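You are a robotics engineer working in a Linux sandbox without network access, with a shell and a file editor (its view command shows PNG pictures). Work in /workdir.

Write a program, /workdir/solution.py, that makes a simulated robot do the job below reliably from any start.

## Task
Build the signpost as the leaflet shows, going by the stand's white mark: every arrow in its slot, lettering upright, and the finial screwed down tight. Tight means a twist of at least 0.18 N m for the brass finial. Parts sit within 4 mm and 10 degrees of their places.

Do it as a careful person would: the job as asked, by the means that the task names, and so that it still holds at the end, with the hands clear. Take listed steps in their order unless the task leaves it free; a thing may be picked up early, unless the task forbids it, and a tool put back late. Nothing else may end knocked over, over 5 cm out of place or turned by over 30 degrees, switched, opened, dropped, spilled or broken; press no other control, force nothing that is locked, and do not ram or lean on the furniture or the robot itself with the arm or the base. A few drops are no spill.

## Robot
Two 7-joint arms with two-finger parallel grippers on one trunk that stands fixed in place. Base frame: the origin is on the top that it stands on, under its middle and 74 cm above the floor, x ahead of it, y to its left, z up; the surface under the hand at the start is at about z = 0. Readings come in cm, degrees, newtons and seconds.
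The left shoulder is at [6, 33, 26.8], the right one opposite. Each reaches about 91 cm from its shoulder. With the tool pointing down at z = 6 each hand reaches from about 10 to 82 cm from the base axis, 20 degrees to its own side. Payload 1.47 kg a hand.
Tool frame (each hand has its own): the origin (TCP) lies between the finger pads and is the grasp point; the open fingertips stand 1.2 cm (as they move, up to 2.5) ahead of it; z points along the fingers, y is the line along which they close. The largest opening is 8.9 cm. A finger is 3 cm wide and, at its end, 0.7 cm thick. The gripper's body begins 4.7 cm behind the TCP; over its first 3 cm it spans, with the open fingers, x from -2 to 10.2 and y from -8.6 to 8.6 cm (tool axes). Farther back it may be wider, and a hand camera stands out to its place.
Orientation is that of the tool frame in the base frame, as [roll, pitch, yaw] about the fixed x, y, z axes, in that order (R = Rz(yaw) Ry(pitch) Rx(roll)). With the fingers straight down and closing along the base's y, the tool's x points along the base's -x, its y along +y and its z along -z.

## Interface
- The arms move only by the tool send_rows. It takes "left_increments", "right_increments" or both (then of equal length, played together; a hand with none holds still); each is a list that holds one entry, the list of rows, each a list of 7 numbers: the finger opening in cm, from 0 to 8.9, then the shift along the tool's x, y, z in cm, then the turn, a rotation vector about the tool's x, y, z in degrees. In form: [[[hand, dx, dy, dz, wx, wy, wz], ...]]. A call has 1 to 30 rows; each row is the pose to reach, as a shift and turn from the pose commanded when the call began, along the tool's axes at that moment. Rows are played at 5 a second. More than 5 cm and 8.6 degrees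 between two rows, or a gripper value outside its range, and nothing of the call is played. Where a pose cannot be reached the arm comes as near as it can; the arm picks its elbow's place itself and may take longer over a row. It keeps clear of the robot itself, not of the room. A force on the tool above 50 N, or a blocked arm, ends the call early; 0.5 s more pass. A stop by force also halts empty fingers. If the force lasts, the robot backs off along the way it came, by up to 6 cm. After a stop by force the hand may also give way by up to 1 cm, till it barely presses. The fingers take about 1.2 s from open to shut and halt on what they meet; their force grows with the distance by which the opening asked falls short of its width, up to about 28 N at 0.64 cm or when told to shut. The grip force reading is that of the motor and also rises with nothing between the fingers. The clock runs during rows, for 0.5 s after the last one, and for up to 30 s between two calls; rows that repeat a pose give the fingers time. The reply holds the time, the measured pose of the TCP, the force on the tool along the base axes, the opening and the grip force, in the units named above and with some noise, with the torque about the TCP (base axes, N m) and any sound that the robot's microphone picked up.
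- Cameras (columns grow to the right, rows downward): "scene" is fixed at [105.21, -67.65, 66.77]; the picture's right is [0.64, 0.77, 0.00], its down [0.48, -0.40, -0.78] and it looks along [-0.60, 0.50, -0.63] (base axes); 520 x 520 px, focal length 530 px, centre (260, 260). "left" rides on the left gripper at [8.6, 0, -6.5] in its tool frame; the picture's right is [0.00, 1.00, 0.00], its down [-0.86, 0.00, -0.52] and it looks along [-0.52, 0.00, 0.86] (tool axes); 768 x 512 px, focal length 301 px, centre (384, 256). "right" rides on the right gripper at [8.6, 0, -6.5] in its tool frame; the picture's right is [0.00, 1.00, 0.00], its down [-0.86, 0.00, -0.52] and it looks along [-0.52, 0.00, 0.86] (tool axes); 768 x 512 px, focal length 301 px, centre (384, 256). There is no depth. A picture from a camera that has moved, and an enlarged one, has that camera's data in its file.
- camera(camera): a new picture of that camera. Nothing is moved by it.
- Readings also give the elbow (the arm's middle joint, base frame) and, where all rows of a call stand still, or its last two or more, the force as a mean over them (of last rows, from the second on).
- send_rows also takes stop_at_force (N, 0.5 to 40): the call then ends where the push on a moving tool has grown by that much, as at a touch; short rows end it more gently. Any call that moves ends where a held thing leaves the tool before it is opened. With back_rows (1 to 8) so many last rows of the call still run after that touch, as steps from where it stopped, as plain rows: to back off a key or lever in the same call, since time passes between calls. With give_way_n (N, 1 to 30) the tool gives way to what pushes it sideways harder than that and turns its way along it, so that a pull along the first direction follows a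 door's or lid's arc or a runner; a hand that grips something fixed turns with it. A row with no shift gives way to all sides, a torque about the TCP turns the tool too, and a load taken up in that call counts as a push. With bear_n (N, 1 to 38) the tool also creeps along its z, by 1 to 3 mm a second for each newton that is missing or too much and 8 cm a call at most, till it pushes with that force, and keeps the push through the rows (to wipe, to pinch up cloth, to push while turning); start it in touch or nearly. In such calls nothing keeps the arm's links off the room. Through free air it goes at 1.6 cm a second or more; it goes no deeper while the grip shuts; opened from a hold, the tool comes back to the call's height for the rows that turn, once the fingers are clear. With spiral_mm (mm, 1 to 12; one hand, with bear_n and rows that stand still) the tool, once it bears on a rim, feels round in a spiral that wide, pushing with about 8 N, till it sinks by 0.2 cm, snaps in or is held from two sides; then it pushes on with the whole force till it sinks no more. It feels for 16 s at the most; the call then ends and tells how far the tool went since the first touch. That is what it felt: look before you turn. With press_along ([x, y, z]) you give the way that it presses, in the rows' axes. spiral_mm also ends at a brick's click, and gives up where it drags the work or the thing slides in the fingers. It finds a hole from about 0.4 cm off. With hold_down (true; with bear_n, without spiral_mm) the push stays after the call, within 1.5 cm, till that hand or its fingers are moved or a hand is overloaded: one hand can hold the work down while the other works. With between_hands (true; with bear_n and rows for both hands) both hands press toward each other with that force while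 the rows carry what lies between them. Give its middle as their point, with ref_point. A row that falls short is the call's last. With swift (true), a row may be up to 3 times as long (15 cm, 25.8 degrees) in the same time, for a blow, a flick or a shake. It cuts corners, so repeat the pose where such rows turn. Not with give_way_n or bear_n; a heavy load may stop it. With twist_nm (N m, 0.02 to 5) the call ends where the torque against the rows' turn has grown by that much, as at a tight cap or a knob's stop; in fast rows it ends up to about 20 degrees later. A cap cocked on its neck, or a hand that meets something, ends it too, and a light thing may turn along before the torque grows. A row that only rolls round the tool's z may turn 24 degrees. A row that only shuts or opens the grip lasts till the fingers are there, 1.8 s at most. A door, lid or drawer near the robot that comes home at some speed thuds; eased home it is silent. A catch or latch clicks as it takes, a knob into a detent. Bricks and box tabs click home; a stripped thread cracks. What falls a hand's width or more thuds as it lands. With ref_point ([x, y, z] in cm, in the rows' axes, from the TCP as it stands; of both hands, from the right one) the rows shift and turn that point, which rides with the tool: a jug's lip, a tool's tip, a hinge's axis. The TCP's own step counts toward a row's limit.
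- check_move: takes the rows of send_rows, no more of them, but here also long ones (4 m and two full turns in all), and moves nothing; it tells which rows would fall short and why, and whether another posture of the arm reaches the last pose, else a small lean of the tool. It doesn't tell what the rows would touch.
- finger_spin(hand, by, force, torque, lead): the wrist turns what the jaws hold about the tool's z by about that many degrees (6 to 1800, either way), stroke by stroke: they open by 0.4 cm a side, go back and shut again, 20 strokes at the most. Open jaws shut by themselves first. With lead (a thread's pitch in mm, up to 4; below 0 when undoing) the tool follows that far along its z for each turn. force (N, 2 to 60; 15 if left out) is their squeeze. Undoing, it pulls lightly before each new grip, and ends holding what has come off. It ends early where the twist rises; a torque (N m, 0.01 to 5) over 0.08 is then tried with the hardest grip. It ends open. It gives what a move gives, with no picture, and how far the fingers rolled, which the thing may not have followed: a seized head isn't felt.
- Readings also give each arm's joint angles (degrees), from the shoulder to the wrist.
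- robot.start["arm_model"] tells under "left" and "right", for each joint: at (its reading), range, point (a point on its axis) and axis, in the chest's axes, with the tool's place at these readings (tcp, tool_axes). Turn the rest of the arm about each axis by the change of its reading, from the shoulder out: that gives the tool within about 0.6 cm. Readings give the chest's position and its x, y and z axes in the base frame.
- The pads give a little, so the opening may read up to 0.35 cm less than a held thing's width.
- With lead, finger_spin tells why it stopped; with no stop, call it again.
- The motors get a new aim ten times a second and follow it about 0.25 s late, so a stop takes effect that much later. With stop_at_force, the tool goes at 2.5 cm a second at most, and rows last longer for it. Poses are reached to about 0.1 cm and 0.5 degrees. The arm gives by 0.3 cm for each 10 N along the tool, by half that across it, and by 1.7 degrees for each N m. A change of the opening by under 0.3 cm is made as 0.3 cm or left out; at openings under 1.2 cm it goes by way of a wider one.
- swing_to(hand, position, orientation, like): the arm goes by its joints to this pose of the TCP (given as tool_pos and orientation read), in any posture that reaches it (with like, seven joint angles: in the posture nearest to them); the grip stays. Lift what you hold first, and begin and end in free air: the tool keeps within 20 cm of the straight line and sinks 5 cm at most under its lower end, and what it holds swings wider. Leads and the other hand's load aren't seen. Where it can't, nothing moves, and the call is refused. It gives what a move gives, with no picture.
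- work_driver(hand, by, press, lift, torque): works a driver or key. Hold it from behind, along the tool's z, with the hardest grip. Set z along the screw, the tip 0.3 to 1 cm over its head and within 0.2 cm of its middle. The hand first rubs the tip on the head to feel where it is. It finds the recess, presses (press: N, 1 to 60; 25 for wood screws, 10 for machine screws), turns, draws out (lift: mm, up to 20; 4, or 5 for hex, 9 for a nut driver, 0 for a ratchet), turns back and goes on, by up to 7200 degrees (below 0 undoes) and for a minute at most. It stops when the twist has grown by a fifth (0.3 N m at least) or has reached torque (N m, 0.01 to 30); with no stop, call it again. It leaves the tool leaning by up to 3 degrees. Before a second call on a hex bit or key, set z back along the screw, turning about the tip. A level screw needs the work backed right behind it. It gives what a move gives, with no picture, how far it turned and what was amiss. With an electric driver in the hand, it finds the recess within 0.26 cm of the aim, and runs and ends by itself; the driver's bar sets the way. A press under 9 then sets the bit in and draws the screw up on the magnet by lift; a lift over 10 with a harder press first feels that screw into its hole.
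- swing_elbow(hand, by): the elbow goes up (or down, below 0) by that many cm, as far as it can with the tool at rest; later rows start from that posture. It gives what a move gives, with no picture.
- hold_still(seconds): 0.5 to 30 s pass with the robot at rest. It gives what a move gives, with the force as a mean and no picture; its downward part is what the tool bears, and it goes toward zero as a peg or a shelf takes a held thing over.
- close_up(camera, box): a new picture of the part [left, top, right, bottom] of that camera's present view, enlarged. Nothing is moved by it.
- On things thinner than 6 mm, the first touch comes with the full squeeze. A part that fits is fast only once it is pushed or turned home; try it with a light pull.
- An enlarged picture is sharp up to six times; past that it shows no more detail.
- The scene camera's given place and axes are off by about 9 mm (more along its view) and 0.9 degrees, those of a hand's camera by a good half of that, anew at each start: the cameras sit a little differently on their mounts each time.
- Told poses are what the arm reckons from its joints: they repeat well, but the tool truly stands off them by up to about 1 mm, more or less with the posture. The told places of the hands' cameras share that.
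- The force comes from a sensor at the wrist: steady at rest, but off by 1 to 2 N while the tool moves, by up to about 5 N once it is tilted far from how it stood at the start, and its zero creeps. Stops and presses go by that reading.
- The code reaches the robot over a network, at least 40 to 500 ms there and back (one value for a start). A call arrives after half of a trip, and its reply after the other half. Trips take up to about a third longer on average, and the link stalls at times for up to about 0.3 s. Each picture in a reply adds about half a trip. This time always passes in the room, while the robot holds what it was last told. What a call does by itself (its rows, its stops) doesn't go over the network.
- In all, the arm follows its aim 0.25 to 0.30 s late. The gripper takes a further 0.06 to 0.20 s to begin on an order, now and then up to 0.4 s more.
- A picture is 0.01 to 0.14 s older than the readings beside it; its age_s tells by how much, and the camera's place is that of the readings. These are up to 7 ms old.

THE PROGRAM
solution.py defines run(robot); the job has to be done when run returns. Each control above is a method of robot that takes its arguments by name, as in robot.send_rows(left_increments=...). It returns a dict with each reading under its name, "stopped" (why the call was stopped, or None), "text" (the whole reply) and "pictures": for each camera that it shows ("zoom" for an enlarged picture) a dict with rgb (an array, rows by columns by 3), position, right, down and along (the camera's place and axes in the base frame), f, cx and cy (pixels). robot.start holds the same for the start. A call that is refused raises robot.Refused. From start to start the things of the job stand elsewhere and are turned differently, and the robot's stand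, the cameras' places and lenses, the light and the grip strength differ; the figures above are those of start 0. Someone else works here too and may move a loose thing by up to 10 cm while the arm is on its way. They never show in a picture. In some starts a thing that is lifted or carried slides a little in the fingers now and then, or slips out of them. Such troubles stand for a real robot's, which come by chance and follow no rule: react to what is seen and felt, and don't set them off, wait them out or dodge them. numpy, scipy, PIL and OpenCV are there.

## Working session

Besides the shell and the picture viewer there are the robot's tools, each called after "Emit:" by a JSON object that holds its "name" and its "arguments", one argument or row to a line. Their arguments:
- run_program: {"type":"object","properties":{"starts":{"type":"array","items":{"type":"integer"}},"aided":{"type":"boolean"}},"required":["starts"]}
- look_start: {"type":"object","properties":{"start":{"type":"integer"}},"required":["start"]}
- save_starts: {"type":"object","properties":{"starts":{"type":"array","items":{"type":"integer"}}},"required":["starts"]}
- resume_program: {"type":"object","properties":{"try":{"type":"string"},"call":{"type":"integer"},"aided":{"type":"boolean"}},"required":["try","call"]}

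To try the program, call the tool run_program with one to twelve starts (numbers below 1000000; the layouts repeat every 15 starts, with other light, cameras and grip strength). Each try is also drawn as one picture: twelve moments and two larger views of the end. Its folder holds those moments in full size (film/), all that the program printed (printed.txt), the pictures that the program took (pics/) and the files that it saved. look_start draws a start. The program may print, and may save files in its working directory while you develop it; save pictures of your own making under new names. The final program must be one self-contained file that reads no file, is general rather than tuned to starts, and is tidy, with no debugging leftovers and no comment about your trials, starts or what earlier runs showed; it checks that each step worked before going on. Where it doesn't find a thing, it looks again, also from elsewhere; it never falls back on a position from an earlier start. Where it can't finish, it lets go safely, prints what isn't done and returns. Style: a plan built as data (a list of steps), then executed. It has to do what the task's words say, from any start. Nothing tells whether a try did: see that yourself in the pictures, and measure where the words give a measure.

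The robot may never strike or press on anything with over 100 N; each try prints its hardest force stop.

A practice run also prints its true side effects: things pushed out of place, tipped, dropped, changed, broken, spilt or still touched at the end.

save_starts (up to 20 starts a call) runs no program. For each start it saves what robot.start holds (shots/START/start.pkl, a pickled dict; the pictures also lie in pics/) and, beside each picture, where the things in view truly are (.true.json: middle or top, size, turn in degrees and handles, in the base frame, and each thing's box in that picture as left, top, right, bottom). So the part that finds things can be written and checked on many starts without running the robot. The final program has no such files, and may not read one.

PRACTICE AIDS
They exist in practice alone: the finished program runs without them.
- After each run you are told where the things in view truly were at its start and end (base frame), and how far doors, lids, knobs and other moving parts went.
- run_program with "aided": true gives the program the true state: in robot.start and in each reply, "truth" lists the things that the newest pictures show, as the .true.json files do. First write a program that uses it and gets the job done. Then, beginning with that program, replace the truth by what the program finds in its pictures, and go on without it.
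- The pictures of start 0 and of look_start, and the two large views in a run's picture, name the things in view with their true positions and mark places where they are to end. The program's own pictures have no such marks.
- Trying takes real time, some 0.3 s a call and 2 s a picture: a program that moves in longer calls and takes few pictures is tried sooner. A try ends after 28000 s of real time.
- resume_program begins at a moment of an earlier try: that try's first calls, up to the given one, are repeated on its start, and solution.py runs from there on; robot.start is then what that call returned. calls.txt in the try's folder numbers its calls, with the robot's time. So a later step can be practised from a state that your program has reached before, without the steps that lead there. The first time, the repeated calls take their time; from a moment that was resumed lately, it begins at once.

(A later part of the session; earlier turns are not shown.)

```bash
cd /workdir; cat dev/src/60_planner.py dev/src/65_plan.py
```

```text
# ---------------------------------------------------------------- choosing grasps and ways

SAFE = 28.5                 # above this height the hand is clear of everything on the table
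SPARE = 0.9                 # how much wider than a thing the fingers open
PAD_HALF, PAD_LENGTH = 1.5, 3.6
WOUND_BACK = 105            # how far the wrist is turned back before it starts the finial on its thread


def slanting_grip(angle):
    """The zone and the attitudes for fingers that close on a lying finial's ball and rim, at an angle to its axis."""
    frame = turn(x=90 - angle)
    (_, near, ball), (_, far, rim) = apply(inv(frame), [(0, 0, BALL_AT), (0, -1.1, -1.65)])
    zone = box((-0.5, 0.5), (far, near + BALL_RADIUS), (min(ball, rim) - 0.4, max(ball, rim) + 0.4))
    return moved(frame, [zone])[0], [turn(z=yaw - heading((lying @ frame)[:3, 1])) @ lying
                                     for lying in (turn(y=ON_SIDE), turn(y=-ON_SIDE)) for yaw in (90, -90)]


# How each kind is grasped: the least area to cover, what that costs, the zone that the pads may press on,
# and the attitudes in which the fingers come down on it and close along y.
GRIP_ZONES = [
    ("arrow", 0.8, 0, box((-3.7, 3.4), (-0.6, 0.6), (-1.3, 1.3)),
     [turn(z=yaw) @ turn(x=roll) for yaw in (0, 180) for roll in (0, 90, 180, 270)]),
    ("block", 2.5, 0, box((-2.5, 2.5), (-2.5, 2.5), (-1.7, 1.7)), [turn(), turn(y=180)]),
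    ("collar", 2.0, 0, box((-1.5, 1.5), (-1.5, 1.5), (-2.0, 2.0)), [turn()]),
    ("roof", 0.75, 0, box((-0.8, 0.8), (-2.9, 2.9), (-0.7, 0.2)), [turn(), turn(y=180)]),
    ("finial", 0.93, 0, box((-0.5, 0.5), (-1.32, 1.32), (-0.13, 0.87)), [turn(), turn(y=ON_SIDE), turn(y=-ON_SIDE)]),
    ("finial", 0.93, 0, box((-0.5, 0.5), (-0.5, 0.5), (-1.65, 1.69)), [turn(x=90), turn(x=-90)]),
    ("finial", 1.05, 12, *slanting_grip(20)),
    ("finial", 1.15, 12, *slanting_grip(40)),
    ("finial", 1.8, 12, *slanting_grip(60)),
]
# The turns that leave each kind as it is.
SYMMETRIES = {
    "arrow": [turn()],
    "block": [turn(z=yaw) for yaw in range(0, 360, 90)],
    "collar": [turn(z=yaw) @ turn(x=roll) for yaw in range(0, 360, 90) for roll in (0, 180)],
    "roof": [turn(z=yaw) for yaw in range(0, 360, 15)],
    "finial": [turn(z=yaw) for yaw in range(0, 360, 15)],
}
# How each kind may be set down for a new grasp: its attitude, the turns to try, and what that costs.
STAGINGS = {
    "arrow": [(turn(), range(0, 360, 30), 4), (turn(y=-90), range(0, 360, 30), 6),
              (turn(x=90), range(0, 360, 60), 4), (turn(x=-90), range(0, 360, 60), 4)],
    "block": [(turn(), (0, 30, 60), 4), (turn(y=90), range(0, 360, 45), 4)],
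    "collar": [(turn(), (0, 30, 60), 4)],
    "roof": [(turn(), (0,), 4), (turn(y=90), range(0, 360, 45), 8)],
    "finial": [(turn(), (0,), 4), (turn(y=ON_SIDE), range(0, 360, 45), 6)],
}


@dataclass
class Grasps:
    """Ways to hold a thing: the tool's poses in its frame, its width there, and how poor each hold is."""
    tools: np.ndarray
    widths: np.ndarray
    costs: np.ndarray


@lru_cache(maxsize=None)
def grasps(kind):
    found, surface = [], skin(SHAPES[kind].bulk, 1.0)
    for least, price, zone, rest in [(*entry[1:4], resting(kind, attitude))
                                     for entry in GRIP_ZONES if entry[0] == kind for attitude in entry[4]]:
        middle, half = rest @ zone[0], zone[1]
        across = np.argmax(np.abs(middle[1, :3]))
        width = round(2 * half[across], 2)
        lines = [[0.0] if axis == across else np.arange(0.05 - h, h, 0.1) for axis, h in enumerate(half)]
        face = apply(middle, np.stack(np.meshgrid(*lines), -1).reshape(-1, 3))
        tip, stride = finger_tip(width), 0.3 + 0.13 * half[0]
        work = apply(rest, [-4.5 * (kind == "arrow"), 0, 0])
        for lean, gap, along in itertools.product(np.arange(-75, 53, 7.5), (0.2, 0.35, 0.9, 1.6), range(-5, 6)):
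            height = gap + PAD_HALF * abs(np.sin(np.radians(lean)))
            tool = shift(along * stride, 0, height) @ downward(0, lean) @ shift(z=-tip)
            x, _, z = apply(inv(tool), face).T
            patch = face[(np.abs(x) < PAD_HALF) & (z < tip) & (z > tip - PAD_LENGTH)]
            if 0.01 * len(patch) < least:
                continue
            if distances(apply(inv(tool) @ rest, surface), hand_boxes(width + SPARE)[4:]).min() > 0.3:
                spread, lever = np.sqrt(patch.var(0).sum()), abs(patch[:, 0].mean() - work[0])
                found.append((inv(rest) @ tool, width, price + 1.5 / spread + 0.25 * lever))
    tools, widths, costs = map(np.array, zip(*found))
    return Grasps(tools, widths, costs - costs.min())


def pushes(thing, way):
    """Ways to push a thing that way with a finger, from behind it or astride it; the poses are in the base frame."""
    frame = shift(*thing.at[:2], lowest(thing.kind, thing.pose)) @ turn(z=way)
    hull = apply(inv(frame) @ thing.pose, thing.shape.hull)
    (back, _, _), (front, _, top) = hull.min(0), hull.max(0)
    stances = [(0.0, back - 2.2)] + [(round(front - back, 1), (front + back) / 2)] * int(front - back < 6)
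    found = [(frame @ shift(middle, 0, share * top) @ downward(side, lean) @ shift(aside, 0, -finger_tip(width + SPARE)),
              width, 3 * share + abs(lean) / 12 + abs(aside) + (width == 0))
             for (width, middle), share, side, lean, aside
             in itertools.product(stances, (0.25, 0.55, 0.78), (-90, 90), (0, 12, -12, 25), (0, -0.8, 0.8))]
    return Grasps(*map(np.array, zip(*found)))


class Relief:
    """The height of everything on the table, widened by each of some margins."""

    CELL, CORNER, SIZE = 0.15, np.array([-45.0, -100.0]), np.array([1050, 1200])
    MARGINS = (0.15, 0.3, 0.6, 1.2)

    def __init__(self, boxes):
        self.heights = np.zeros(self.SIZE, np.float32)
        for part in boxes:
            ends = self.cells(corners([part]))
            rows, columns = (slice(low, high + 1) for low, high in zip(ends.min(0), ends.max(0)))
            enter, leave = crossing(self.spots(np.mgrid[rows, columns], 200), -UP, *part)
            self.heights[rows, columns] = np.maximum(self.heights[rows, columns], (enter < leave) * (200 - enter))
        self.layers = [self.widened(self.heights, margin) + margin for margin in self.MARGINS]

    def cells(self, points):
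        return np.clip(((points[..., :2] - self.CORNER) / self.CELL).astype(int), 0, self.SIZE - 1)

    def spots(self, cells, height):
        x, y = (self.CORNER[axis] + (cells[axis] + 0.5) * self.CELL for axis in (0, 1))
        return np.stack([x, y, 0 * x + height], -1)

    def widened(self, heights, margin):
        return cv2.dilate(heights, cv2.getStructuringElement(cv2.MORPH_ELLIPSE, (2 * round(margin / self.CELL) + 1,) * 2))

    def margins(self, poses, points):
        """For each of the poses, how many of the margins the points keep."""
        points = points @ np.swapaxes(poses[:, :3, :3], 1, 2) + poses[:, None, :3, 3]
        cells = self.cells(points) @ [self.SIZE[1], 1]
        return sum((points[..., 2] >= layer.ravel()[cells]).all(1) for layer in self.layers)

    def crowding(self, tools, width):
        """What it costs that the hand, open and shut, comes near to other things at each of its poses."""
        fingers, body = np.array([np.inf, 2.0, 0.1, 0, 0]), np.array([np.inf, np.inf, 3.0, 0.7, 0])
        wide, shut = hand_boxes(width + SPARE), hand_boxes(width)
        ends = np.r_[skin(wide[:4], 0.4), skin(shut[:4:2], 0.6)]
        costs = np.zeros(len(tools))
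        for points, prices, share in ((corners(wide[:4]), fingers, 1e-3), (corners(wide[4:]), body, 1e-3),
                                      (ends, fingers, 1), (skin(wide[4:], 1.1), body, 1)):
            live = np.flatnonzero(costs < np.inf)
            for batch in np.array_split(live, len(live) // 100 + 1):
                costs[batch] += share * prices[self.margins(tools[batch], points)]
        return costs


@dataclass
class Route:
    """A way between the free air and a pose of the tool: the high pose, its posture, and the poses below it."""
    high: np.ndarray
    joints: np.ndarray
    above: np.ndarray
    near: np.ndarray
    tool: np.ndarray


@dataclass
class Place:
    """Where a thing is or may be put, and what each grasp costs there: by arm, symmetry and grasp."""
    pose: np.ndarray
    tools: np.ndarray
    costs: np.ndarray
    price: float = 0.0

    def strike(self, arm, tool, blame=0.0):
        """Rules out the poses of an arm's tool that are like this one; the blame adds to the costs of those near."""
        aside = norm(self.tools[..., :3, 3] - tool[:3, 3], axis=-1)
        turned = np.abs(self.tools[..., :3, :3] - tool[:3, :3]).max((-1, -2))
        self.costs[arm] += blame * (aside < 6) * (1 + 2 * (turned < 0.4))
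        self.costs[arm, (aside < 1.6) & (turned < 0.08)] = np.inf


@dataclass
class Leg:
    """One move of a thing: the arm, its route, and the thing's width and pose in the fingers."""
    arm: Arm
    route: Route
    width: float
    hold: np.ndarray
    stage: np.ndarray           # where it is left; None if it goes to its seat
    pushed: bool = False
    spare: float = SPARE


class Planner:
    """Plans how the arms can take one thing somewhere, with everything else where it is."""

    def __init__(self, arms, scene, thing, barred):
        self.arms, self.scene, self.thing, self.barred = arms, scene, thing, barred
        self.room = scene.tall(thing)
        bases = [part for arm in arms for part in moved(shift(*arm.pivots[0, :2]), disc(9, 0, 3) + disc(7.5, 0, 34))]
        self.relief = Relief(scene.bulk(thing) + bases)
        self.routes, self.stages = {}, []

    def place(self, pose, holds, price=0.0, seat=False):
        kind = self.thing.kind
        tools = (pose @ np.array(SYMMETRIES[kind]))[:, None] @ holds.tools
        leans = np.degrees(np.arccos(np.clip(-tools[..., 2, 2], -1, 1)))
        costs = np.where((leans < 78) & (np.abs(tools[..., 2, 1]) < 0.6), (leans / 60) ** 2, np.inf)
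        costs += 6 * np.abs(tools[..., 2, 1])
        if seat and kind == "arrow":
            sight = tools[..., :3, :3] @ CAMERA_AT + tools[..., :3, 3] - apply(pose, [-4.5, 0, 0])
            costs += 2 * np.arccos(sight[..., 2] / norm(sight, axis=-1)) + np.where(holds.widths > 2, np.inf, 0)
            costs += 6 * (sight @ pose[:3, 0] < -1.2) * (pose[2, 3] < POST_TOP - BLOCK_HEIGHT)
        strains = np.array([arm.strain(tools) for arm in self.arms])
        if seat and kind == "finial":
            costs[(leans > 6) | (norm(tools[..., :2, 3] - pose[:2, 3], axis=-1) > 0.25)] = np.inf
            strains += [2 - 2 * tools[..., :3, 0] @ level(heading(pose[:3, 3] - arm.pivots[1]) + WOUND_BACK)
                        for arm in self.arms]
        for width in set(holds.widths):
            live = (costs + strains.min(0) < np.inf) & (holds.widths == width)
            costs[live] += self.relief.crowding(tools[live], width)
        return self.unbarred(Place(pose, tools, costs + strains, price))

    def unbarred(self, place):
        for arm, tool in self.barred:
            place.strike(self.arms.index(arm), tool, 0.5)
        return place

    def route(self, arm, tool, width, hold):
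        """A way up from a pose of the tool with the thing in the fingers, or None."""
        near = shift(*3.5 * unit(UP - tool[2, 1] * tool[:3, 1])) @ tool
        above = shift(z=5) @ near
        points = np.r_[skin(hand_boxes(width + SPARE), 1.1), apply(hold, skin(self.thing.shape.bulk, 1.0))]
        rise = max(SAFE - apply(above, points)[:, 2].min(), 0)
        inward = unit((arm.pivots[1] - tool[:3, 3]) * [1, 1, 0])
        for joints in arm.postures(tool):
            joints = arm.follow([tool, near, above], joints, self.room)
            for pull in (0, 8, 16, -8, 26) if joints is not None else ():
                path = np.array([shift(*share * (pull * inward + rise * UP)) @ above
                                 for share in np.linspace(0, 1, 21)[1:]])
                if pull and self.relief.margins(path, points).min() < 3:
                    continue
                upper = arm.follow(path[3::4], joints, self.room)
                if upper is not None:
                    return Route(path[-1], upper, above, near, tool)
        return None

    def confirm(self, place, holds, arm, grasp):
        """The route for the best way to use a grasp at a place; if there is none, poses like it are struck out."""
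        tool = place.tools[np.argmin(place.costs[arm, :, grasp]), grasp]
        key = arm, tool.round(2).tobytes()
        if key not in self.routes:
            self.routes[key] = self.route(self.arms[arm], tool, holds.widths[grasp], inv(holds.tools[grasp]))
        if self.routes[key] is None:
            place.strike(arm, tool)
        return self.routes[key]

    def chain(self, start, stages, goal, holds):
        """The cost and the first leg of the cheapest way from the start, by way of two stages at most."""
        places = [start, *stages, goal]
        prices = np.array([np.inf] + [stage.price for stage in stages] + [np.inf])
        effort = np.array([arm.reluctance for arm in self.arms])[:, None] + holds.costs
        ease = np.array([place.costs.min(1).ravel() for place in places])
        while True:
            carrying, onto, tables = ease[-1], np.full(ease.shape[1], len(places) - 1), []
            for _ in range(3 if stages else 1):
                totals = ease + carrying + effort.ravel()
                tables.append((totals.min(1), totals.argmin(1), onto))
                totals = ease + (tables[-1][0] + prices)[:, None]
                carrying, onto = totals.min(0), totals.argmin(0)
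            depth = int(np.argmin([table[0][0] for table in tables]))
            if tables[depth][0][0] == np.inf:
                return np.inf, None
            at, stops = 0, []
            for _, choices, onto in tables[depth::-1]:
                stops += [(at, choices[at]), (onto[choices[at]], choices[at])]
                at = stops[-1][0]
            routes = []
            for at, choice in stops:
                routes.append(self.confirm(places[at], holds, *divmod(choice, len(holds.costs))))
                if routes[-1] is None:
                    ease[at] = places[at].costs.min(1).ravel()
                    break
            else:
                arm, grasp = divmod(stops[0][1], len(holds.costs))
                stage = places[stops[1][0]].pose if depth else None
                hold = inv(routes[0].tool) @ start.pose
                return tables[depth][0][0], Leg(self.arms[arm], routes[0], holds.widths[grasp], hold, stage)

    def free_spots(self, count):
        """Level places between the boards, the stand and the leaflet, as far as can be from other things."""
        relief, ground = self.relief, self.scene.all("board", "stand", "leaflet")
        known = np.zeros(relief.SIZE, np.uint8)
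        rim = relief.cells(np.concatenate([apply(thing.pose, thing.shape.hull) for thing in ground]))
        cv2.fillConvexPoly(known, cv2.convexHull(np.int32(rim[:, ::-1])), 1)
        spots = relief.spots(np.indices(relief.SIZE), relief.heights)
        on_board = np.abs(relief.heights - BOARD_TOP) < 0.1
        flat = np.maximum(away(~on_board), away((relief.heights > 0.1) | (known == 0))) * relief.CELL > 5.2
        room = np.minimum(away(relief.heights > BOARD_TOP + 0.3), 0.6 * away(relief.heights > 8)) * relief.CELL
        stretch = np.abs(norm(spots[..., :2] - self.arms[0].pivots[1, :2], axis=-1) - 46)
        merit = np.where(flat, np.minimum(room, 12) - 0.2 * stretch, -np.inf)
        for _ in range(count):
            best = np.unravel_index(np.argmax(merit), merit.shape)
            if merit[best] > -np.inf:
                yield spots[best]
            merit[norm(spots - spots[best], axis=-1) < 14] = -np.inf

    def stagings(self):
        """The poses in which the thing may be set down, each with its price."""
        kind = self.thing.kind
        return [(shift(*spot) @ turn(z=yaw) @ resting(kind, attitude), price + 0.2 * rank)
                for rank, spot in enumerate(self.free_spots(2))
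                for attitude, yaws, price in STAGINGS[kind] for yaw in yaws]

    def carry_from(self, pose, goal, holds):
        """The cost and the first leg of the way from a pose; if need be, the fingers tip an arrow a little."""
        kind = self.thing.kind
        for angle in (0, 7, -7, 15, -15, 24, -24) if kind == "arrow" else (0,):
            tipped, wider = resting(kind, pose @ turn(x=angle), lowest(kind, pose)), 0.06 * max(abs(angle) - 12, 0)
            if tipped[2, 3] < pose[2, 3] + 0.22:
                start = self.place(tipped, replace(holds, widths=holds.widths + wider))
                cost, leg = self.chain(start, [], goal, holds)
                if cost > 9 and start.costs.min() < np.inf:
                    self.stages = self.stages or [self.place(stage, holds, price) for stage, price in self.stagings()]
                    cost, leg = self.chain(start, self.stages, goal, holds)
                if leg:
                    return cost, replace(leg, spare=SPARE + wider)
        return np.inf, None

    def push(self, way, length):
        """The cost and the leg that push the thing that way over level ground, but not toward the table's edge."""
        thing, relief = self.thing, self.relief
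        run, body = shift(*length * level(way)), apply(thing.pose, 0.8 * thing.shape.hull)
        cells = relief.cells(body + np.arange(1, length + 0.5, 0.5)[:, None, None] * level(way))
        front = min([0, *(apply(board.pose, board.shape.hull).dot(BEHIND).min() for board in self.scene.all("board"))])
        if (np.abs(relief.heights[cells[..., 0], cells[..., 1]] - lowest(thing.kind, thing.pose)).max() > 0.5
                or apply(run, thing.at) @ BEHIND < min(front + 3, thing.at @ BEHIND)):
            return np.inf, None
        ways = pushes(thing, way)
        costs = np.array([ways.costs + 0.5 * length + arm.reluctance for arm in self.arms])
        for tools in (ways.tools, run @ ways.tools):
            costs += [arm.strain(tools) for arm in self.arms]
            for width in set(ways.widths):
                costs[:, ways.widths == width] += relief.crowding(tools[ways.widths == width], width)
        place = self.unbarred(Place(thing.pose, ways.tools, costs))
        while costs.min() < np.inf:
            index, choice = np.unravel_index(np.argmin(costs), costs.shape)
            arm, tool, width = self.arms[index], ways.tools[choice], ways.widths[choice]
            route = self.route(arm, tool, width, inv(tool) @ thing.pose)
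            if route and arm.follow([route.above, tool, run @ tool], route.joints, self.room) is not None:
                return costs.min(), Leg(arm, route, width, inv(tool) @ thing.pose, run @ thing.pose, pushed=True)
            place.strike(index, tool)
        return np.inf, None

    def next_leg(self, seat):
        """The first move on the thing's way to its seat, or None; what can't be grasped is pushed clear first."""
        pose, holds = self.thing.pose, grasps(self.thing.kind)
        goal = self.place(seat, holds, seat=True)
        least, best = self.carry_from(pose, goal, holds)
        ways = heading(pose[:3, np.argmin(np.abs(pose[2, :3]))]) + np.arange(0, 360, 90)
        if self.thing.kind in ("finial", "roof"):
            ways = heading(BEHIND) + np.arange(0, 360, 22.5)
        for way, length in itertools.product(ways, (2.8, 5, 8)) if best is None else ():
            cost, leg = self.push(way, length)
            if leg:
                landings = (shift(*slack * level(way)) @ leg.stage for slack in (0, -1))
                cost += sum(min(self.carry_from(landing, goal, holds)[0], 50) for landing in landings) / 2
            if cost < least:
                least, best = cost, leg
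        self.cost = least
        return best

    def way_down(self, arm, poses):
        """The route that takes the thing in the arm's fingers to the best of the poses, or None."""
        holds = Grasps(inv(arm.hold)[None], np.array([arm.span]), np.zeros(1))
        places, index = [self.place(pose, holds) for pose in poses], self.arms.index(arm)
        while True:
            place = min(places, key=lambda place: place.costs[index].min())
            if place.costs[index].min() == np.inf:
                return None
            route = self.confirm(place, holds, index, 0)
            if route:
                return route
# ---------------------------------------------------------------- the plan

@dataclass
class Step:
    """A part and its place: the height of its middle and, for an arrow, its way from the mark (anticlockwise)."""
    kind: str
    height: float
    colour: str = ""
    way: float = 0.0

    def __str__(self):
        return f"{self.name} at {self.height:.1f} cm"

    @property
    def name(self):
        return f"{self.colour} {self.kind}".strip()

    @property
    def seat(self):
        """The part's pose in the stand's frame."""
        return turn(z=self.way) @ shift(ARROW_OUT * (self.kind == "arrow"), 0, self.height)

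    @property
    def lead(self):
        """The point of the part that goes in first, in its own frame."""
        return np.array([-4.5 * (self.kind == "arrow"), 0, lowest(self.kind, turn())])

    @property
    def entry(self):
        """How far above its seat the part enters its slot or meets what goes through it."""
        if self.kind == "arrow":
            return BLOCK_HEIGHT / 2 - SLOT_FLOOR
        return (STUD_TOP if self.kind in ("roof", "finial") else POST_TOP) - self.height - self.lead[2]

    @property
    def block_height(self):
        """For an arrow, the height of its block's middle."""
        return self.height + self.lead[2] - SLOT_FLOOR

    def gap(self, pose, seat):
        """How far the leading point of a part at that pose has still to go down to its seat."""
        return apply(pose, self.lead)[2] - apply(seat, self.lead)[2]


# The leaflet's tiers from the bottom up: each is a block with these arrows.
TIERS = [{"yellow": 0, "blue": -90, "red": 90}, {"orange": -90, "green": 180},
         {"white": 0, "purple": 90}, {"pink": -90, "black": 90}]


def make_plan():
    plan, top = [Step("collar", FOOT_TOP + COLLAR_HEIGHT / 2)], FOOT_TOP + COLLAR_HEIGHT
    for arrows in TIERS:
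        middle, top = top + BLOCK_HEIGHT / 2, top + BLOCK_HEIGHT
        plan += [Step("block", middle)]
        plan += [Step("arrow", middle + SLOT_FLOOR + 1.3, colour, way) for colour, way in arrows.items()]
    return plan + [Step("roof", top + 0.7), Step("finial", top + 1.4 + 1.65)]
```

```bash
cd /workdir; cat dev/src/70_worker.py dev/src/80_handler.py
```

```text
# ---------------------------------------------------------------- getting about and looking

PARKING = {"left": shift(0, 78, 42) @ downward(60), "right": shift(32, -53, 45) @ downward(0)}
# Where the camera stands to look the table over, and where it looks; and how both shift for a second look.
SURVEY = [((26, 20, 48), (23, 9, 0)), ((46, 1, 50), (41.5, -9.5, 0)), ((65, -22.5, 46), (62, -31, 0)),
          ((56.5, -45, 50), (61.5, -32, 0)), ((38, -26, 52), (43, -13, 0)), ((18, -3, 50), (21, 7, 0))]
SURVEY_SHIFTS = [(0, 0, 0), (7, -7, -3), (-2, 7, 6)]
LEAFLET_VIEW = np.array([(60, -31, 46), (40, -54, 13)])
# How the camera stands to the stand while its mount is measured: its way, its tilt, and how far aside it aims.
STAND_VIEWS = [(100, 14, 0), (10, -12, 17), (10, 30, 0), (10, 14, -19), (-80, 14, 0), (-160, 22, 0)]


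class Worker:
    """Moves the arms about above the table and keeps the scene up to date."""

    def __init__(self, robot):
        readings = dict(robot.start)
        self.right, self.left = self.arms = [Arm(robot, name, readings) for name in ("right", "left")]
        for arm, other in itertools.permutations(self.arms):
            arm.neighbour = other.bulk(next(other.postures(PARKING[other.name])))
        self.fixed = Camera(robot, "scene", readings)
        self.scene = Scene()

    def travel(self, arm, pose, joints):
        """Swings the arm between high poses, by neutral postures where the way is not free; tells if it got there."""
        tall, hand = self.scene.tall(arm.load), np.r_[skin(hand_boxes(round(arm.opening)), 2.5), arm.outline()]
        floor = 22 if self.scene.all("leaflet") else SAFE

        def clearance(posture):
            points = apply(arm.forward(posture)[0], hand)
            return min(points[:, 2].min() - floor, distances(points, tall).min() - 3, arm.leeway(posture, tall))

        def leeway(start, end):
            count = int(np.abs(end - start).max() / 7) + 3
            return min(map(clearance, np.linspace(start, end, count)[1:-1])) - tightest

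        tightest = min(0, clearance(arm.joints), max(clearance(joints), -2))
        roll = (arm.joints[6] + joints[6]) / 2
        neutral = [np.array([angle, -10, 0, 92, 0, 102, roll]) for angle in (20, 45, -5, 62, -30)]
        ways, refusals = [], 0
        for vias in itertools.chain([()], zip(neutral), itertools.permutations(neutral[1:], 2)):
            stops = [arm.joints, *vias, joints]
            ways.append((min(map(leeway, stops, stops[1:])), vias))
            if ways[-1][0] > -0.3:
                if arm.swing_by(vias, pose, joints):
                    return True
                refusals += 1
                if refusals == 2:
                    return False
        room, vias = max(ways, key=lambda way: way[0] - 0.3 * len(way[1]))
        return room + tightest > -3 and arm.swing_by(vias, pose, joints)

    def park(self, arm):
        pose = PARKING[arm.name]
        if apart(arm.aim, pose)[0] > 1 and not self.travel(arm, pose, next(arm.postures(pose))):
            raise Trouble(f"the {arm.name} arm finds no way to its parking place")

    def ready(self, arm):
        """Gets the other arm out of the way, and this one's camera measured."""
        self.park(self.left if arm is self.right else self.right)
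        if arm.mount is None and self.scene.stand:
            middle = self.scene.stand.at + 10 * UP
            views = [self.look(arm, middle + 38 * (turn(z=yaw) @ turn(y=tilt))[:3, 2], middle, 36, yaw, aside)
                     for yaw, tilt, aside in np.add(STAND_VIEWS, [heading(middle - arm.pivots[1]), 0, 0])]
            others = self.scene.blinds(shift(*middle), self.scene.stand)
            pose = calibrate(arm, views, self.scene.stand.pose, others)
            if pose is None:
                raise Astray("the views of the stand don't agree")
            self.scene.put_stand(pose)
            if self.fixed.mount is None:
                calibrate_fixed(self.fixed, pose, others + arm.bulk(arm.joints))

    def aim_camera(self, arm, eye, target, yaw):
        """Brings the camera to the eye, looking at the target, with the hand high; tells whether it could."""
        tall = self.scene.tall(arm.load)
        for twist in (0, 30, -30, 60, -60, 100, -100, 140, -140, 180):
            pose = facing(eye, target, yaw + twist)
            hand = apply(pose, arm.outline())
            pose = shift(z=max(SAFE - hand[:, 2].min(), 0)) @ pose
            if distances(hand, TRUNK).min() > 6 and slant(pose) > 135 and arm.strain(pose) < np.inf:
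                for joints in arm.postures(pose):
                    if arm.leeway(joints, tall) > 1:
                        return self.travel(arm, pose, joints)
        return False

    def look(self, arm, eye, target, width, yaw, aside=0.0):
        """A view of the target from the eye, or from as near to it as the arm gets; the camera may aim aside."""
        inward = unit((arm.pivots[1] - eye) * [1, 1, 0])
        if any(self.aim_camera(arm, eye + pull * inward, target + aside * level(yaw + 90), yaw)
               for pull in (0, 5, 10, 16, 23, -8)):
            return arm.picture(target, width)
        raise Trouble(f"the {arm.name} camera can't be brought to look at {target.round()}")

    def close_views(self, thing, earlier):
        """Two new slanting views of a part from different sides, the first one on its lettering if it has any."""
        arm, views, blinds = self.right, [], self.scene.blinds(thing.pose, thing)
        surface = apply(thing.pose, thing.shape.points)
        eyes = [thing.at + 39 * UP + reach * level(way) for way in range(0, 360, 30) for reach in (14, 26, 40)]

        def merit(eye):
            way = unit(eye - thing.at)
            worth = -4 * hidden(surface, eye, blinds).mean() - norm((eye - arm.aim[:3, 3])[:2]) / 150
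            worth -= sum(norm(eye - view.pose[:3, 3]) < 8 for view in earlier)
            if views:
                return worth + min(norm(way - unit(views[0].pose[:3, 3] - thing.at)), 0.7)
            return worth + 2 * min(abs(way @ thing.pose[:3, 1]), 0.65) * (thing.kind == "arrow") + 0.5 * way[2]

        for _ in range(2):
            if any(self.aim_camera(arm, eye, thing.at, heading(eye - thing.at))
                   for eye in sorted(eyes, key=merit, reverse=True)):
                views.append(arm.picture(thing.at, 30))
        return views

    def examine(self, views):
        """Looks closely at the parts that are in doubt, and forgets those that prove to be none."""
        scene, close = self.scene, []
        scene.name_arrows(views)
        for thing in sorted(scene.all(*PARTS), key=lambda thing: thing.at[1] - thing.at[0]):
            for attempt in range(3):
                if attempt and not thing.sure:
                    close += self.close_views(thing, close)
                showing = [view for view in close if view.sees(apply(thing.pose, thing.shape.hull)).all()]
                if not thing.sure and len(showing) > 1:
                    scene.settle(thing, showing)
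            if not thing.sure:
                scene.things.remove(thing)
                scene.mirages.append(thing)

    def find_stand(self, views):
        scene = self.scene
        found = scene.confirm(scene.stand, views) if scene.stand else None
        if found and found.score > 0.6:
            return scene.put_stand(found.pose)
        rough = next(EdgeSpace(views, 0.45).peaks("stand", LYING["stand"][0], False, 1), None)
        if rough is None:
            raise Astray("the stand is not to be seen")
        scene.things += [] if scene.stand else [Thing("stand", rough)]
        scene.put_stand(rough)
        if self.right.mount is not None:
            scene.put_stand(scene.confirm(scene.stand, views, 1.0).pose)

    def survey(self):
        """Looks the table over, and again from elsewhere, till every thing is found."""
        arm, scene = self.right, self.scene
        self.park(self.left)
        if not arm.load:
            arm.set_grip(WIDE)
        for offset in np.array(SURVEY_SHIFTS):
            views = [self.look(arm, eye + offset, target + offset * [1, 1, 0], 78, 45) for eye, target in SURVEY]
            self.find_stand(views)
            facing_leaflet = self.look(arm, *LEAFLET_VIEW, 72, 45)
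            self.ready(arm)
            for thing in scene.loose("leaflet", "board", *PARTS):
                if thing not in (self.left.load, arm.load):
                    found = scene.confirm(thing, [facing_leaflet, *views])
                    thing.pose = found.pose
                    if found.score < 0.55:
                        scene.things.remove(thing)
            if not scene.all("leaflet"):
                scene.things.append(Thing("leaflet", find_leaflet([facing_leaflet, *views], LEAFLET_VIEW[1]).pose))
            scene.mirages = []
            for _ in range(3):
                mirages = len(scene.mirages)
                scene.discover(views)
                self.examine(views)
                if len(scene.mirages) == mirages:
                    break
            if not any(map(scene.lacking, COUNTS)):
                return
# ---------------------------------------------------------------- taking parts up and setting them down

GUARD = {"stop_at_force": 7}                        # among the things, every move ends at a touch
FEEL = {"stop_at_force": 3, "stride": 0.1}          # a slow move that is meant to touch
HOVER = 0.9                                         # how far above its place a part is lined up
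# How far a part may move in the tool's frame as the fingers shut on it, and when it slides between them.
SHUTTING = (0.01, 0.08, 0.01, 0.4, 0.1, 0.4)
SLIDING = (0.4, 0.01, 0.4, 0.1, 6.0, 0.1)
PROOF = 15                                          # how many more edge points must fit to show that it has slid


def in_hand(hold, deviations):
    """The covariance of a held thing's pose in its own axes, from deviations in the tool's axes."""
    return carry(inv(hold)) * np.square(deviations) @ carry(inv(hold)).T


class Handler(Worker):
    """Grasps, carries and releases parts, and checks each of these."""

    def __init__(self, robot):
        super().__init__(robot)
        self.barred = []        # the arms and tool poses that have failed
        self.missed = []        # the spots at which a thing has been missed

    def planner(self, thing):
        return Planner(self.arms, self.scene, thing, self.barred)

    def check_scene(self, view):
        """Makes sure that the things in a view are still where they were, or were found again when missed."""
        scene = self.scene
        for thing in scene.loose("stand", *PARTS):
            if thing is not view.camera.load:
                found = scene.confirm(thing, [view], 0.8 if thing is scene.stand else 0.3)
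                if found.count > 50 and found.score < 0.55:
                    log("LOW", thing, thing.at, round(found.score, 2), found.count)
                if found.count > 50 and found.score < 0.4 and all(norm(thing.at - at) > 0.4 for at in self.missed):
                    self.missed.append(thing.at)
                    raise Astray(f"the {thing} is not where it was")
                if thing is scene.stand and found.count > 80 and found.score > 0.65:
                    log("stand", round(found.score, 2), found.count, to_step(inv(thing.pose) @ found.pose))
                    scene.put_stand(found.pose)

    def side_views(self, arm):
        """The fixed camera's view of the load, if that is by the stand and in sight."""
        thing, pose, lens = arm.load, arm.load_pose, self.fixed.lens
        lens.blinds = arm.bulk(arm.joints, round(arm.opening, 1))
        if (self.fixed.mount is None or norm(pose[:3, 3] - self.scene.stand.at - 16 * UP) > 14
                or lens.sees(apply(pose, thing.shape.hull), self.scene.blinds(pose, thing)).mean() < 0.3):
            return []
        view = self.fixed.zoom(pose[:3, 3], 16)
        view.blinds, view.wobble = lens.blinds, 0.0006
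        return [view]

    def check_hold(self, arm, view=None):
        """Measures how the load sits in the fingers."""
        thing, (hold, doubt) = arm.load, arm.taken
        if not arm.grips_load:
            raise Astray(f"the {thing} is no longer in the fingers")
        views = [view or arm.picture(arm.load_pose[:3, 3], 17), *self.side_views(arm)]
        views[0].load, views[0].swell = [], 0.03
        others = self.scene.blinds(arm.load_pose, thing)
        found = fit(thing.shape, arm.pose @ hold, views, others, doubt, (0.2, 0.12, 0.08, 0.06))
        slack, reaches, slid = doubt + in_hand(hold, SLIDING), (0.4, 0.25, 0.15, 0.1, 0.06), found
        for x, z, tilt in itertools.product((0, -0.6, 0.6), (0, 0.5, -0.5, 1.0), (0, -12, 12)):
            start = arm.pose @ shift(x, 0, z + 1) @ turn(y=tilt) @ shift(z=-1) @ hold
            other = fit(thing.shape, start, views, others, slack, reaches)
            slid = other if other.score > slid.score + 0.02 else slid
            if slid.score > 0.68:
                break
        log("hold", thing, len(views), round(found.score, 2), found.count, to_step(inv(arm.pose) @ found.pose @ inv(hold)),
            "loose", round(slid.score, 2), to_step(inv(arm.pose) @ slid.pose @ inv(hold)))
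        record(self, arm, views, others)
        if slid.score > 0.6 and (slid.score - found.score) * slid.count > PROOF:
            log("SLID")
            found = slid
            arm.taken = inv(arm.pose) @ found.pose, found.doubt + in_hand(hold, SHUTTING)
        if found.count > 2 * PROOF:
            arm.hold = inv(arm.pose) @ found.pose
        views[0].load, views[0].swell = moved(arm.load_pose, thing.shape.bulk), arm.lens.swell

    def approach(self, arm, route):
        """Brings the hand to the high end of a route."""
        self.barred.append((arm, route.tool))
        if not self.travel(arm, route.high, route.joints):
            raise Replan(f"the {arm.name} arm can't get over {route.tool[:3, 3].round()}")
        self.barred.pop()
        arm.route = route

    def vet(self, arm):
        """Makes sure that the arm, with its fingers as they are, can follow its route down."""
        route = arm.route
        if not arm.can_go(route.above, route.near, route.tool):
            self.barred.append((arm, route.tool))
            raise Replan(f"the {arm.name} arm can't get to {route.tool[:3, 3].round()}")

    def rise(self, arm):
        """Draws the hand straight up, and on into the free air by the way that it came."""
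        low = apply(arm.aim, arm.outline())[:, 2].min()
        if not self.scene.stand and low < SAFE + 9:
            arm.go(shift(z=SAFE + 10 - low) @ arm.aim, **GUARD)
        elif arm.route and low < SAFE - 1:
            arm.go(shift(z=max(arm.route.above[2, 3] - arm.aim[2, 3], 0)) @ arm.aim, arm.route.high, **GUARD)
        arm.route = None

    def reach_for(self, thing, leg):
        """Brings the hand near to a part, after a last close look; returns the part's fit and the tool's pose on it."""
        arm, route = leg.arm, leg.route
        arm.set_grip(WIDE)
        self.approach(arm, route)
        views = [arm.picture(thing.at, 60)]
        self.check_scene(views[0])
        arm.set_grip(leg.width + leg.spare)
        self.vet(arm)
        self.barred.append((arm, route.tool))
        arm.go(route.above, **GUARD)
        views.append(arm.picture(thing.at, 16))
        found = self.scene.confirm(thing, views)
        log("sight", thing, round(found.score, 2), found.count, to_step(inv(thing.pose) @ found.pose))
        if found.score < 0.5:
            raise Astray(f"the {thing} is not where it was")
        correction, thing.pose = found.pose @ inv(thing.pose), found.pose
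        arm.go(correction @ route.near, **GUARD)
        return found, correction @ route.tool

    def fetch(self, thing, leg):
        """Takes a part up."""
        arm = leg.arm
        found, tool = self.reach_for(thing, leg)
        near = arm.aim
        arm.go(tool, **GUARD)
        arm.set_grip(0)
        arm.hold, arm.span = inv(arm.pose) @ tool @ leg.hold, leg.width
        log("grip", arm.opening, leg.width, arm.reading("grasp_force"))
        if not arm.grips_load:
            arm.set_grip(leg.width + leg.spare)
            raise Astray(f"the fingers missed the {thing}")
        self.barred.pop()
        arm.load, arm.taken = thing, (arm.hold, found.doubt + in_hand(arm.hold, SHUTTING))
        arm.go(near, leg.route.above, leg.route.high, stride=2)
        self.check_hold(arm)

    def push(self, thing, leg):
        """Pushes a part along with a finger, and looks where it has come to lie."""
        arm, run = leg.arm, leg.stage[:3, 3] - thing.at
        arm.go(self.reach_for(thing, leg)[1], **GUARD)
        arm.move(shift(*run + 0.6 * unit(run)) @ arm.aim, stride=0.25, stop_at_force=5)
        thing.pose = shift(*run) @ thing.pose
        arm.go(shift(*-0.4 * unit(run)) @ arm.aim)
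        self.rise(arm)
        self.survey()

    def is_caught(self, arm, way):
        """Tries the load with a light pull that way."""
        start = arm.aim
        caught = arm.move(shift(*0.5 * way) @ start, **FEEL)
        log("PULLED", bool(caught), to_step(inv(start) @ arm.pose))
        arm.go(start)
        return bool(caught)

    def let_go(self, arm):
        """Opens the fingers, draws the hand up, and returns the fit of the part as it has come to rest."""
        thing, thing.pose = arm.load, arm.load_pose
        arm.set_grip(arm.span + SPARE)
        arm.load = None
        arm.go(shift(z=arm.route.above[2, 3] - arm.aim[2, 3]) @ arm.aim, **GUARD)
        found = self.scene.confirm(thing, [arm.picture(thing.at, 16)], 0.3)
        log("left", thing, round(found.score, 2), found.count, to_step(inv(thing.pose) @ found.pose))
        self.rise(arm)
        return found

    def set_down(self, arm, poses):
        """Sets the load down on the table or a board, in the best of the poses."""
        thing = arm.load
        route = self.planner(thing).way_down(arm, poses)
        if route is None:
            raise Trouble(f"there is no way to set the {thing} down")
        pose = route.tool @ arm.hold
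        self.approach(arm, route)
        self.vet(arm)
        self.check_scene(arm.picture(pose[:3, 3], 60))
        arm.go(route.above, route.near, **GUARD)
        self.check_hold(arm)
        arm.go(shift(z=HOVER) @ pose @ inv(arm.hold), **GUARD)
        if not arm.move(shift(z=-2.5 * HOVER) @ arm.aim, **FEEL):
            raise Astray(f"the {thing} finds nothing to stand on")
        found = self.let_go(arm)
        if found.score < 0.5:
            raise Astray(f"the {thing} did not stay as it was set down")
        thing.pose = found.pose

    def put_aside(self, arm):
        """Sets the load down in a free place, or else where it was taken from."""
        planner = self.planner(arm.load)
        poses = [pose for pose, _ in planner.stagings()]
        self.set_down(arm, poses if planner.way_down(arm, poses) else [arm.load.pose])
```

```bash
cd /workdir; grep -B6 -A22 'TURNED' runs/031_start51/log.txt | cut -c1-250; grep -E '^(accept|left)' runs/031_start51/log.txt | tail -2; for s in 52 54 59 46 53; do grep -E '^(accept|left)' runs/031_start$s/log.txt | tail -2; done
```

```text
socket 0.72 100 [-0.05  0.06 -0.01 -0.   -0.01  0.  ]
701 send_rows left {'stop_at_force': 7, 'rows': 1, 'last': [0.0, 0.01, 0.01, 0.45, 0.06, -0.02, -0.05]} -> [37.43, -1.1, 27.35] [179.7, 0.4, -97.4] F [-0.2, -0.2, -1.0] T [0.03, -0.07, 0.0] o 2.64 28.2 
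702 send_rows left {'stop_at_force': 3, 'rows': 20, 'last': [0.0, 0.0, -0.01, 2.0, 0.0, 0.0, 0.0]} -> [37.53, -1.0, 26.33] [179.7, 0.4, -97.3] F [0.6, 2.2, 0.5] T [0.05, -0.03, 0.0] o 2.64 28.0 stopped in row 12 (left hand): the force on the tool cha
RIM [-0.01 -0.06 -0.06 -0.35  0.09 -0.38] [0.6 2.2 0.5]
703 send_rows left {'rows': 30, 'last': [0.0, -0.12, -0.17, 0.11, 1.15, -0.86, 164.59]} -> [37.55, -0.99, 26.37] [179.7, 0.6, 98.2] F [-4.6, 1.4, 2.8] T [0.01, -0.02, 0.03] o 2.64 28.1 
704 send_rows left {'rows': 8, 'last': [0.0, -0.08, 0.01, 0.01, 0.32, -0.24, 45.4]} -> [37.58, -0.92, 26.31] [179.7, 0.8, 84.2] F [-3.5, 2.7, 2.9] T [-0.04, -0.07, 0.03] o 2.64 27.9 
TURNED 210.0 [   0.13   -0.1     0.62    0.43    1.09 -178.88] [-3.5  2.7  2.9]
705 send_rows left {'stop_at_force': 3, 'rows': 5, 'last': [0.0, -0.01, 0.0, -0.5, -0.0, -0.0, 0.0]} -> [37.56, -0.91, 26.31] [179.7, 0.8, 84.3] F [-1.0, -0.5, 0.8] T [0.0, -0.05, -0.04] o 2.64 27.5 stopped in row 5 (left hand): the force on the tool
PULLED True [ 0.01 -0.02 -0.   -0.    0.   -0.1 ]
706 send_rows left {'rows': 1, 'last': [0.0, -0.01, 0.02, 0.0, 0.0, -0.0, 0.1]} -> [37.57, -0.92, 26.31] [179.7, 0.7, 84.3] F [-2.6, 2.6, 0.5] T [0.01, 0.03, -0.01] o 2.64 28.0 
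707 finger_spin left {'by': 1000, 'force': 20, 'torque': 0.3, 'lead': 1.0} -> [37.6, -1.03, 26.89] [-179.1, 0.8, 104.5] F [-0.3, 0.0, 0.1] T [-0.01, -0.1, -0.01] o 3.96 0.0 
SPUN None 25.255547796680982 [-0.3  0.   0.1]
708 finger_spin left {'by': 1000, 'force': 20, 'torque': 0.3, 'lead': 1.0} -> [37.54, -0.95, 26.6] [-179.1, -0.3, 165.5] F [-0.3, 0.0, 0.1] T [0.01, -0.1, -0.02] o 4.03 0.0 
SPUN None 24.9646492305811 [-0.3  0.   0.1]
709 finger_spin left {'by': 1000, 'force': 20, 'torque': 0.3, 'lead': 1.0} -> [37.55, -0.98, 26.5] [178.6, -1.0, -76.1] F [-0.3, 0.1, 0.0] T [-0.02, -0.08, -0.01] o 4.03 0.1 the twist at the wrist rose to the torque asked for
SPUN the twist at the wrist rose to the torque asked for 24.860692713356915 [-0.3  0.1  0. ]
710 send_rows left {'rows': 3, 'last': [4.03, 0.0, 0.0, 0.0, 0.0, 0.0, -0.0]} -> [37.55, -0.97, 26.5] [178.6, -1.0, -76.1] F [-0.4, 0.1, 0.0] T [-0.02, -0.1, -0.01] o 4.03 0.0 
711 send_rows left {'rows': 3, 'last': [4.03, 0.0, 0.0, 0.0, 0.0, 0.0, -0.0]} -> [37.55, -0.97, 26.5] [178.6, -1.0, -76.1] F [-0.4, 0.1, 0.0] T [-0.01, -0.12, -0.01] o 4.03 0.0 
712 send_rows left {'rows': 3, 'last': [4.03, 0.0, 0.0, 0.0, 0.0, 0.0, -0.0]} -> [37.55, -0.97, 26.5] [178.6, -1.0, -76.1] F [-0.3, 0.2, 0.1] T [-0.03, -0.09, -0.01] o 4.03 0.0 
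713 send_rows left {'rows': 3, 'last': [4.03, 0.0, 0.0, 0.0, 0.0, 0.0, -0.0]} -> [37.55, -0.98, 26.5] [178.6, -1.0, -76.1] F [-0.4, 0.1, 0.1] T [-0.02, -0.11, -0.01] o 4.03 0.1 
714 send_rows left {'rows': 3, 'last': [4.03, 0.0, 0.0, 0.0, 0.0, 0.0, -0.0]} -> [37.55, -0.97, 26.5] [178.6, -1.0, -76.1] F [-0.3, 0.1, 0.1] T [-0.03, -0.11, -0.01] o 4.03 0.0 
715 send_rows left {'rows': 3, 'last': [0.0, 0.0, 0.0, 0.0, 0.0, 0.0, -0.0]} -> [37.55, -0.97, 26.5] [178.6, -1.0, -76.1] F [-0.4, 0.3, 0.4] T [0.0, -0.06, 0.01] o 2.67 27.9 
716 send_rows left {'rows': 1, 'last': [0.0, 0.0, 0.0, 0.0, 0.0, 0.0, 1.5]} -> [37.55, -0.97, 26.5] [178.6, -1.0, -77.1] F [-0.8, 0.0, 0.0] T [-0.01, -0.12, 0.27] o 2.67 27.6 
717 send_rows left {'rows': 1, 'last': [0.0, -0.0, 0.0, 0.0, -0.0, -0.0, 1.5]} -> [37.55, -0.97, 26.5] [178.6, -1.0, -78.4] F [-0.6, 0.3, 0.2] T [-0.04, -0.08, 0.29] o 2.64 28.0 
718 send_rows left {'rows': 3, 'last': [3.54, -0.0, 0.0, 0.0, 0.0, 0.0, 0.0]} -> [37.55, -0.97, 26.49] [178.6, -1.0, -78.9] F [-0.3, 0.3, -0.1] T [-0.03, -0.09, -0.02] o 3.56 0.2 
719 send_rows left {'rows': 1, 'last': [3.54, 0.0, 0.0, 0.0, 0.0, -0.0, -3.0]} -> [37.56, -0.97, 26.49] [178.6, -1.0, -76.2] F [-0.3, 0.2, 0.0] T [-0.03, -0.1, 0.0] o 3.56 0.1 
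TWISTS [0.28 0.3 ]
720 send_rows left {'rows': 3, 'last': [3.54, 0.0, 0.0, 0.0, 0.0, -0.0, 0.0]} -> [37.56, -0.97, 26.49] [178.6, -1.0, -76.2] F [-0.3, 0.1, -0.1] T [-0.02, -0.1, -0.01] o 3.56 0.0 
721 send_rows left {'stop_at_force': 7, 'rows': 3, 'last': [3.54, 0.13, 0.19, -7.7, 0.0, -0.0, 0.0]} -> [37.55, -0.9, 34.22] [178.6, -1.0, -76.2] F [-0.3, -0.1, -0.2] T [0.01, -0.08, -0.01] o 3.56 0.0 
left finial 0.72 74 [ 0.11  0.15 -0.58  0.17  1.93  0.01]
accept 0.72 0.23 0.5
left finial 0.77 73 [-0.03 -0.09  0.15  1.19 -2.52  0.  ]
accept 0.77 0.38 1.8
left finial 0.7 69 [ 0.23 -0.15  0.3   0.08  1.8   0.  ]
accept 0.7 0.33 2.0
left finial 0.74 70 [-0.02 -0.09  0.35  2.39  0.59  0.  ]
accept 0.74 0.29 1.2
left finial 0.78 73 [ 0.06 -0.02  0.37 -1.54  0.95 -0.  ]
accept 0.78 0.28 1.3
left finial 0.77 71 [ 0.01 -0.09  0.41  0.92 -1.82 -0.  ]
accept 0.77 0.37 1.5
```

```bash
cd /workdir; grep -h STRAIGHT runs/031_start*/log.txt | awk '{print $2,$3,$4,$5,$6,$7,$8}' | sed 's/\([0-9]\.[0-9][0-9]\)[0-9]*/\1/g' | column -c 200
```

```text
bash: column: command not found
```

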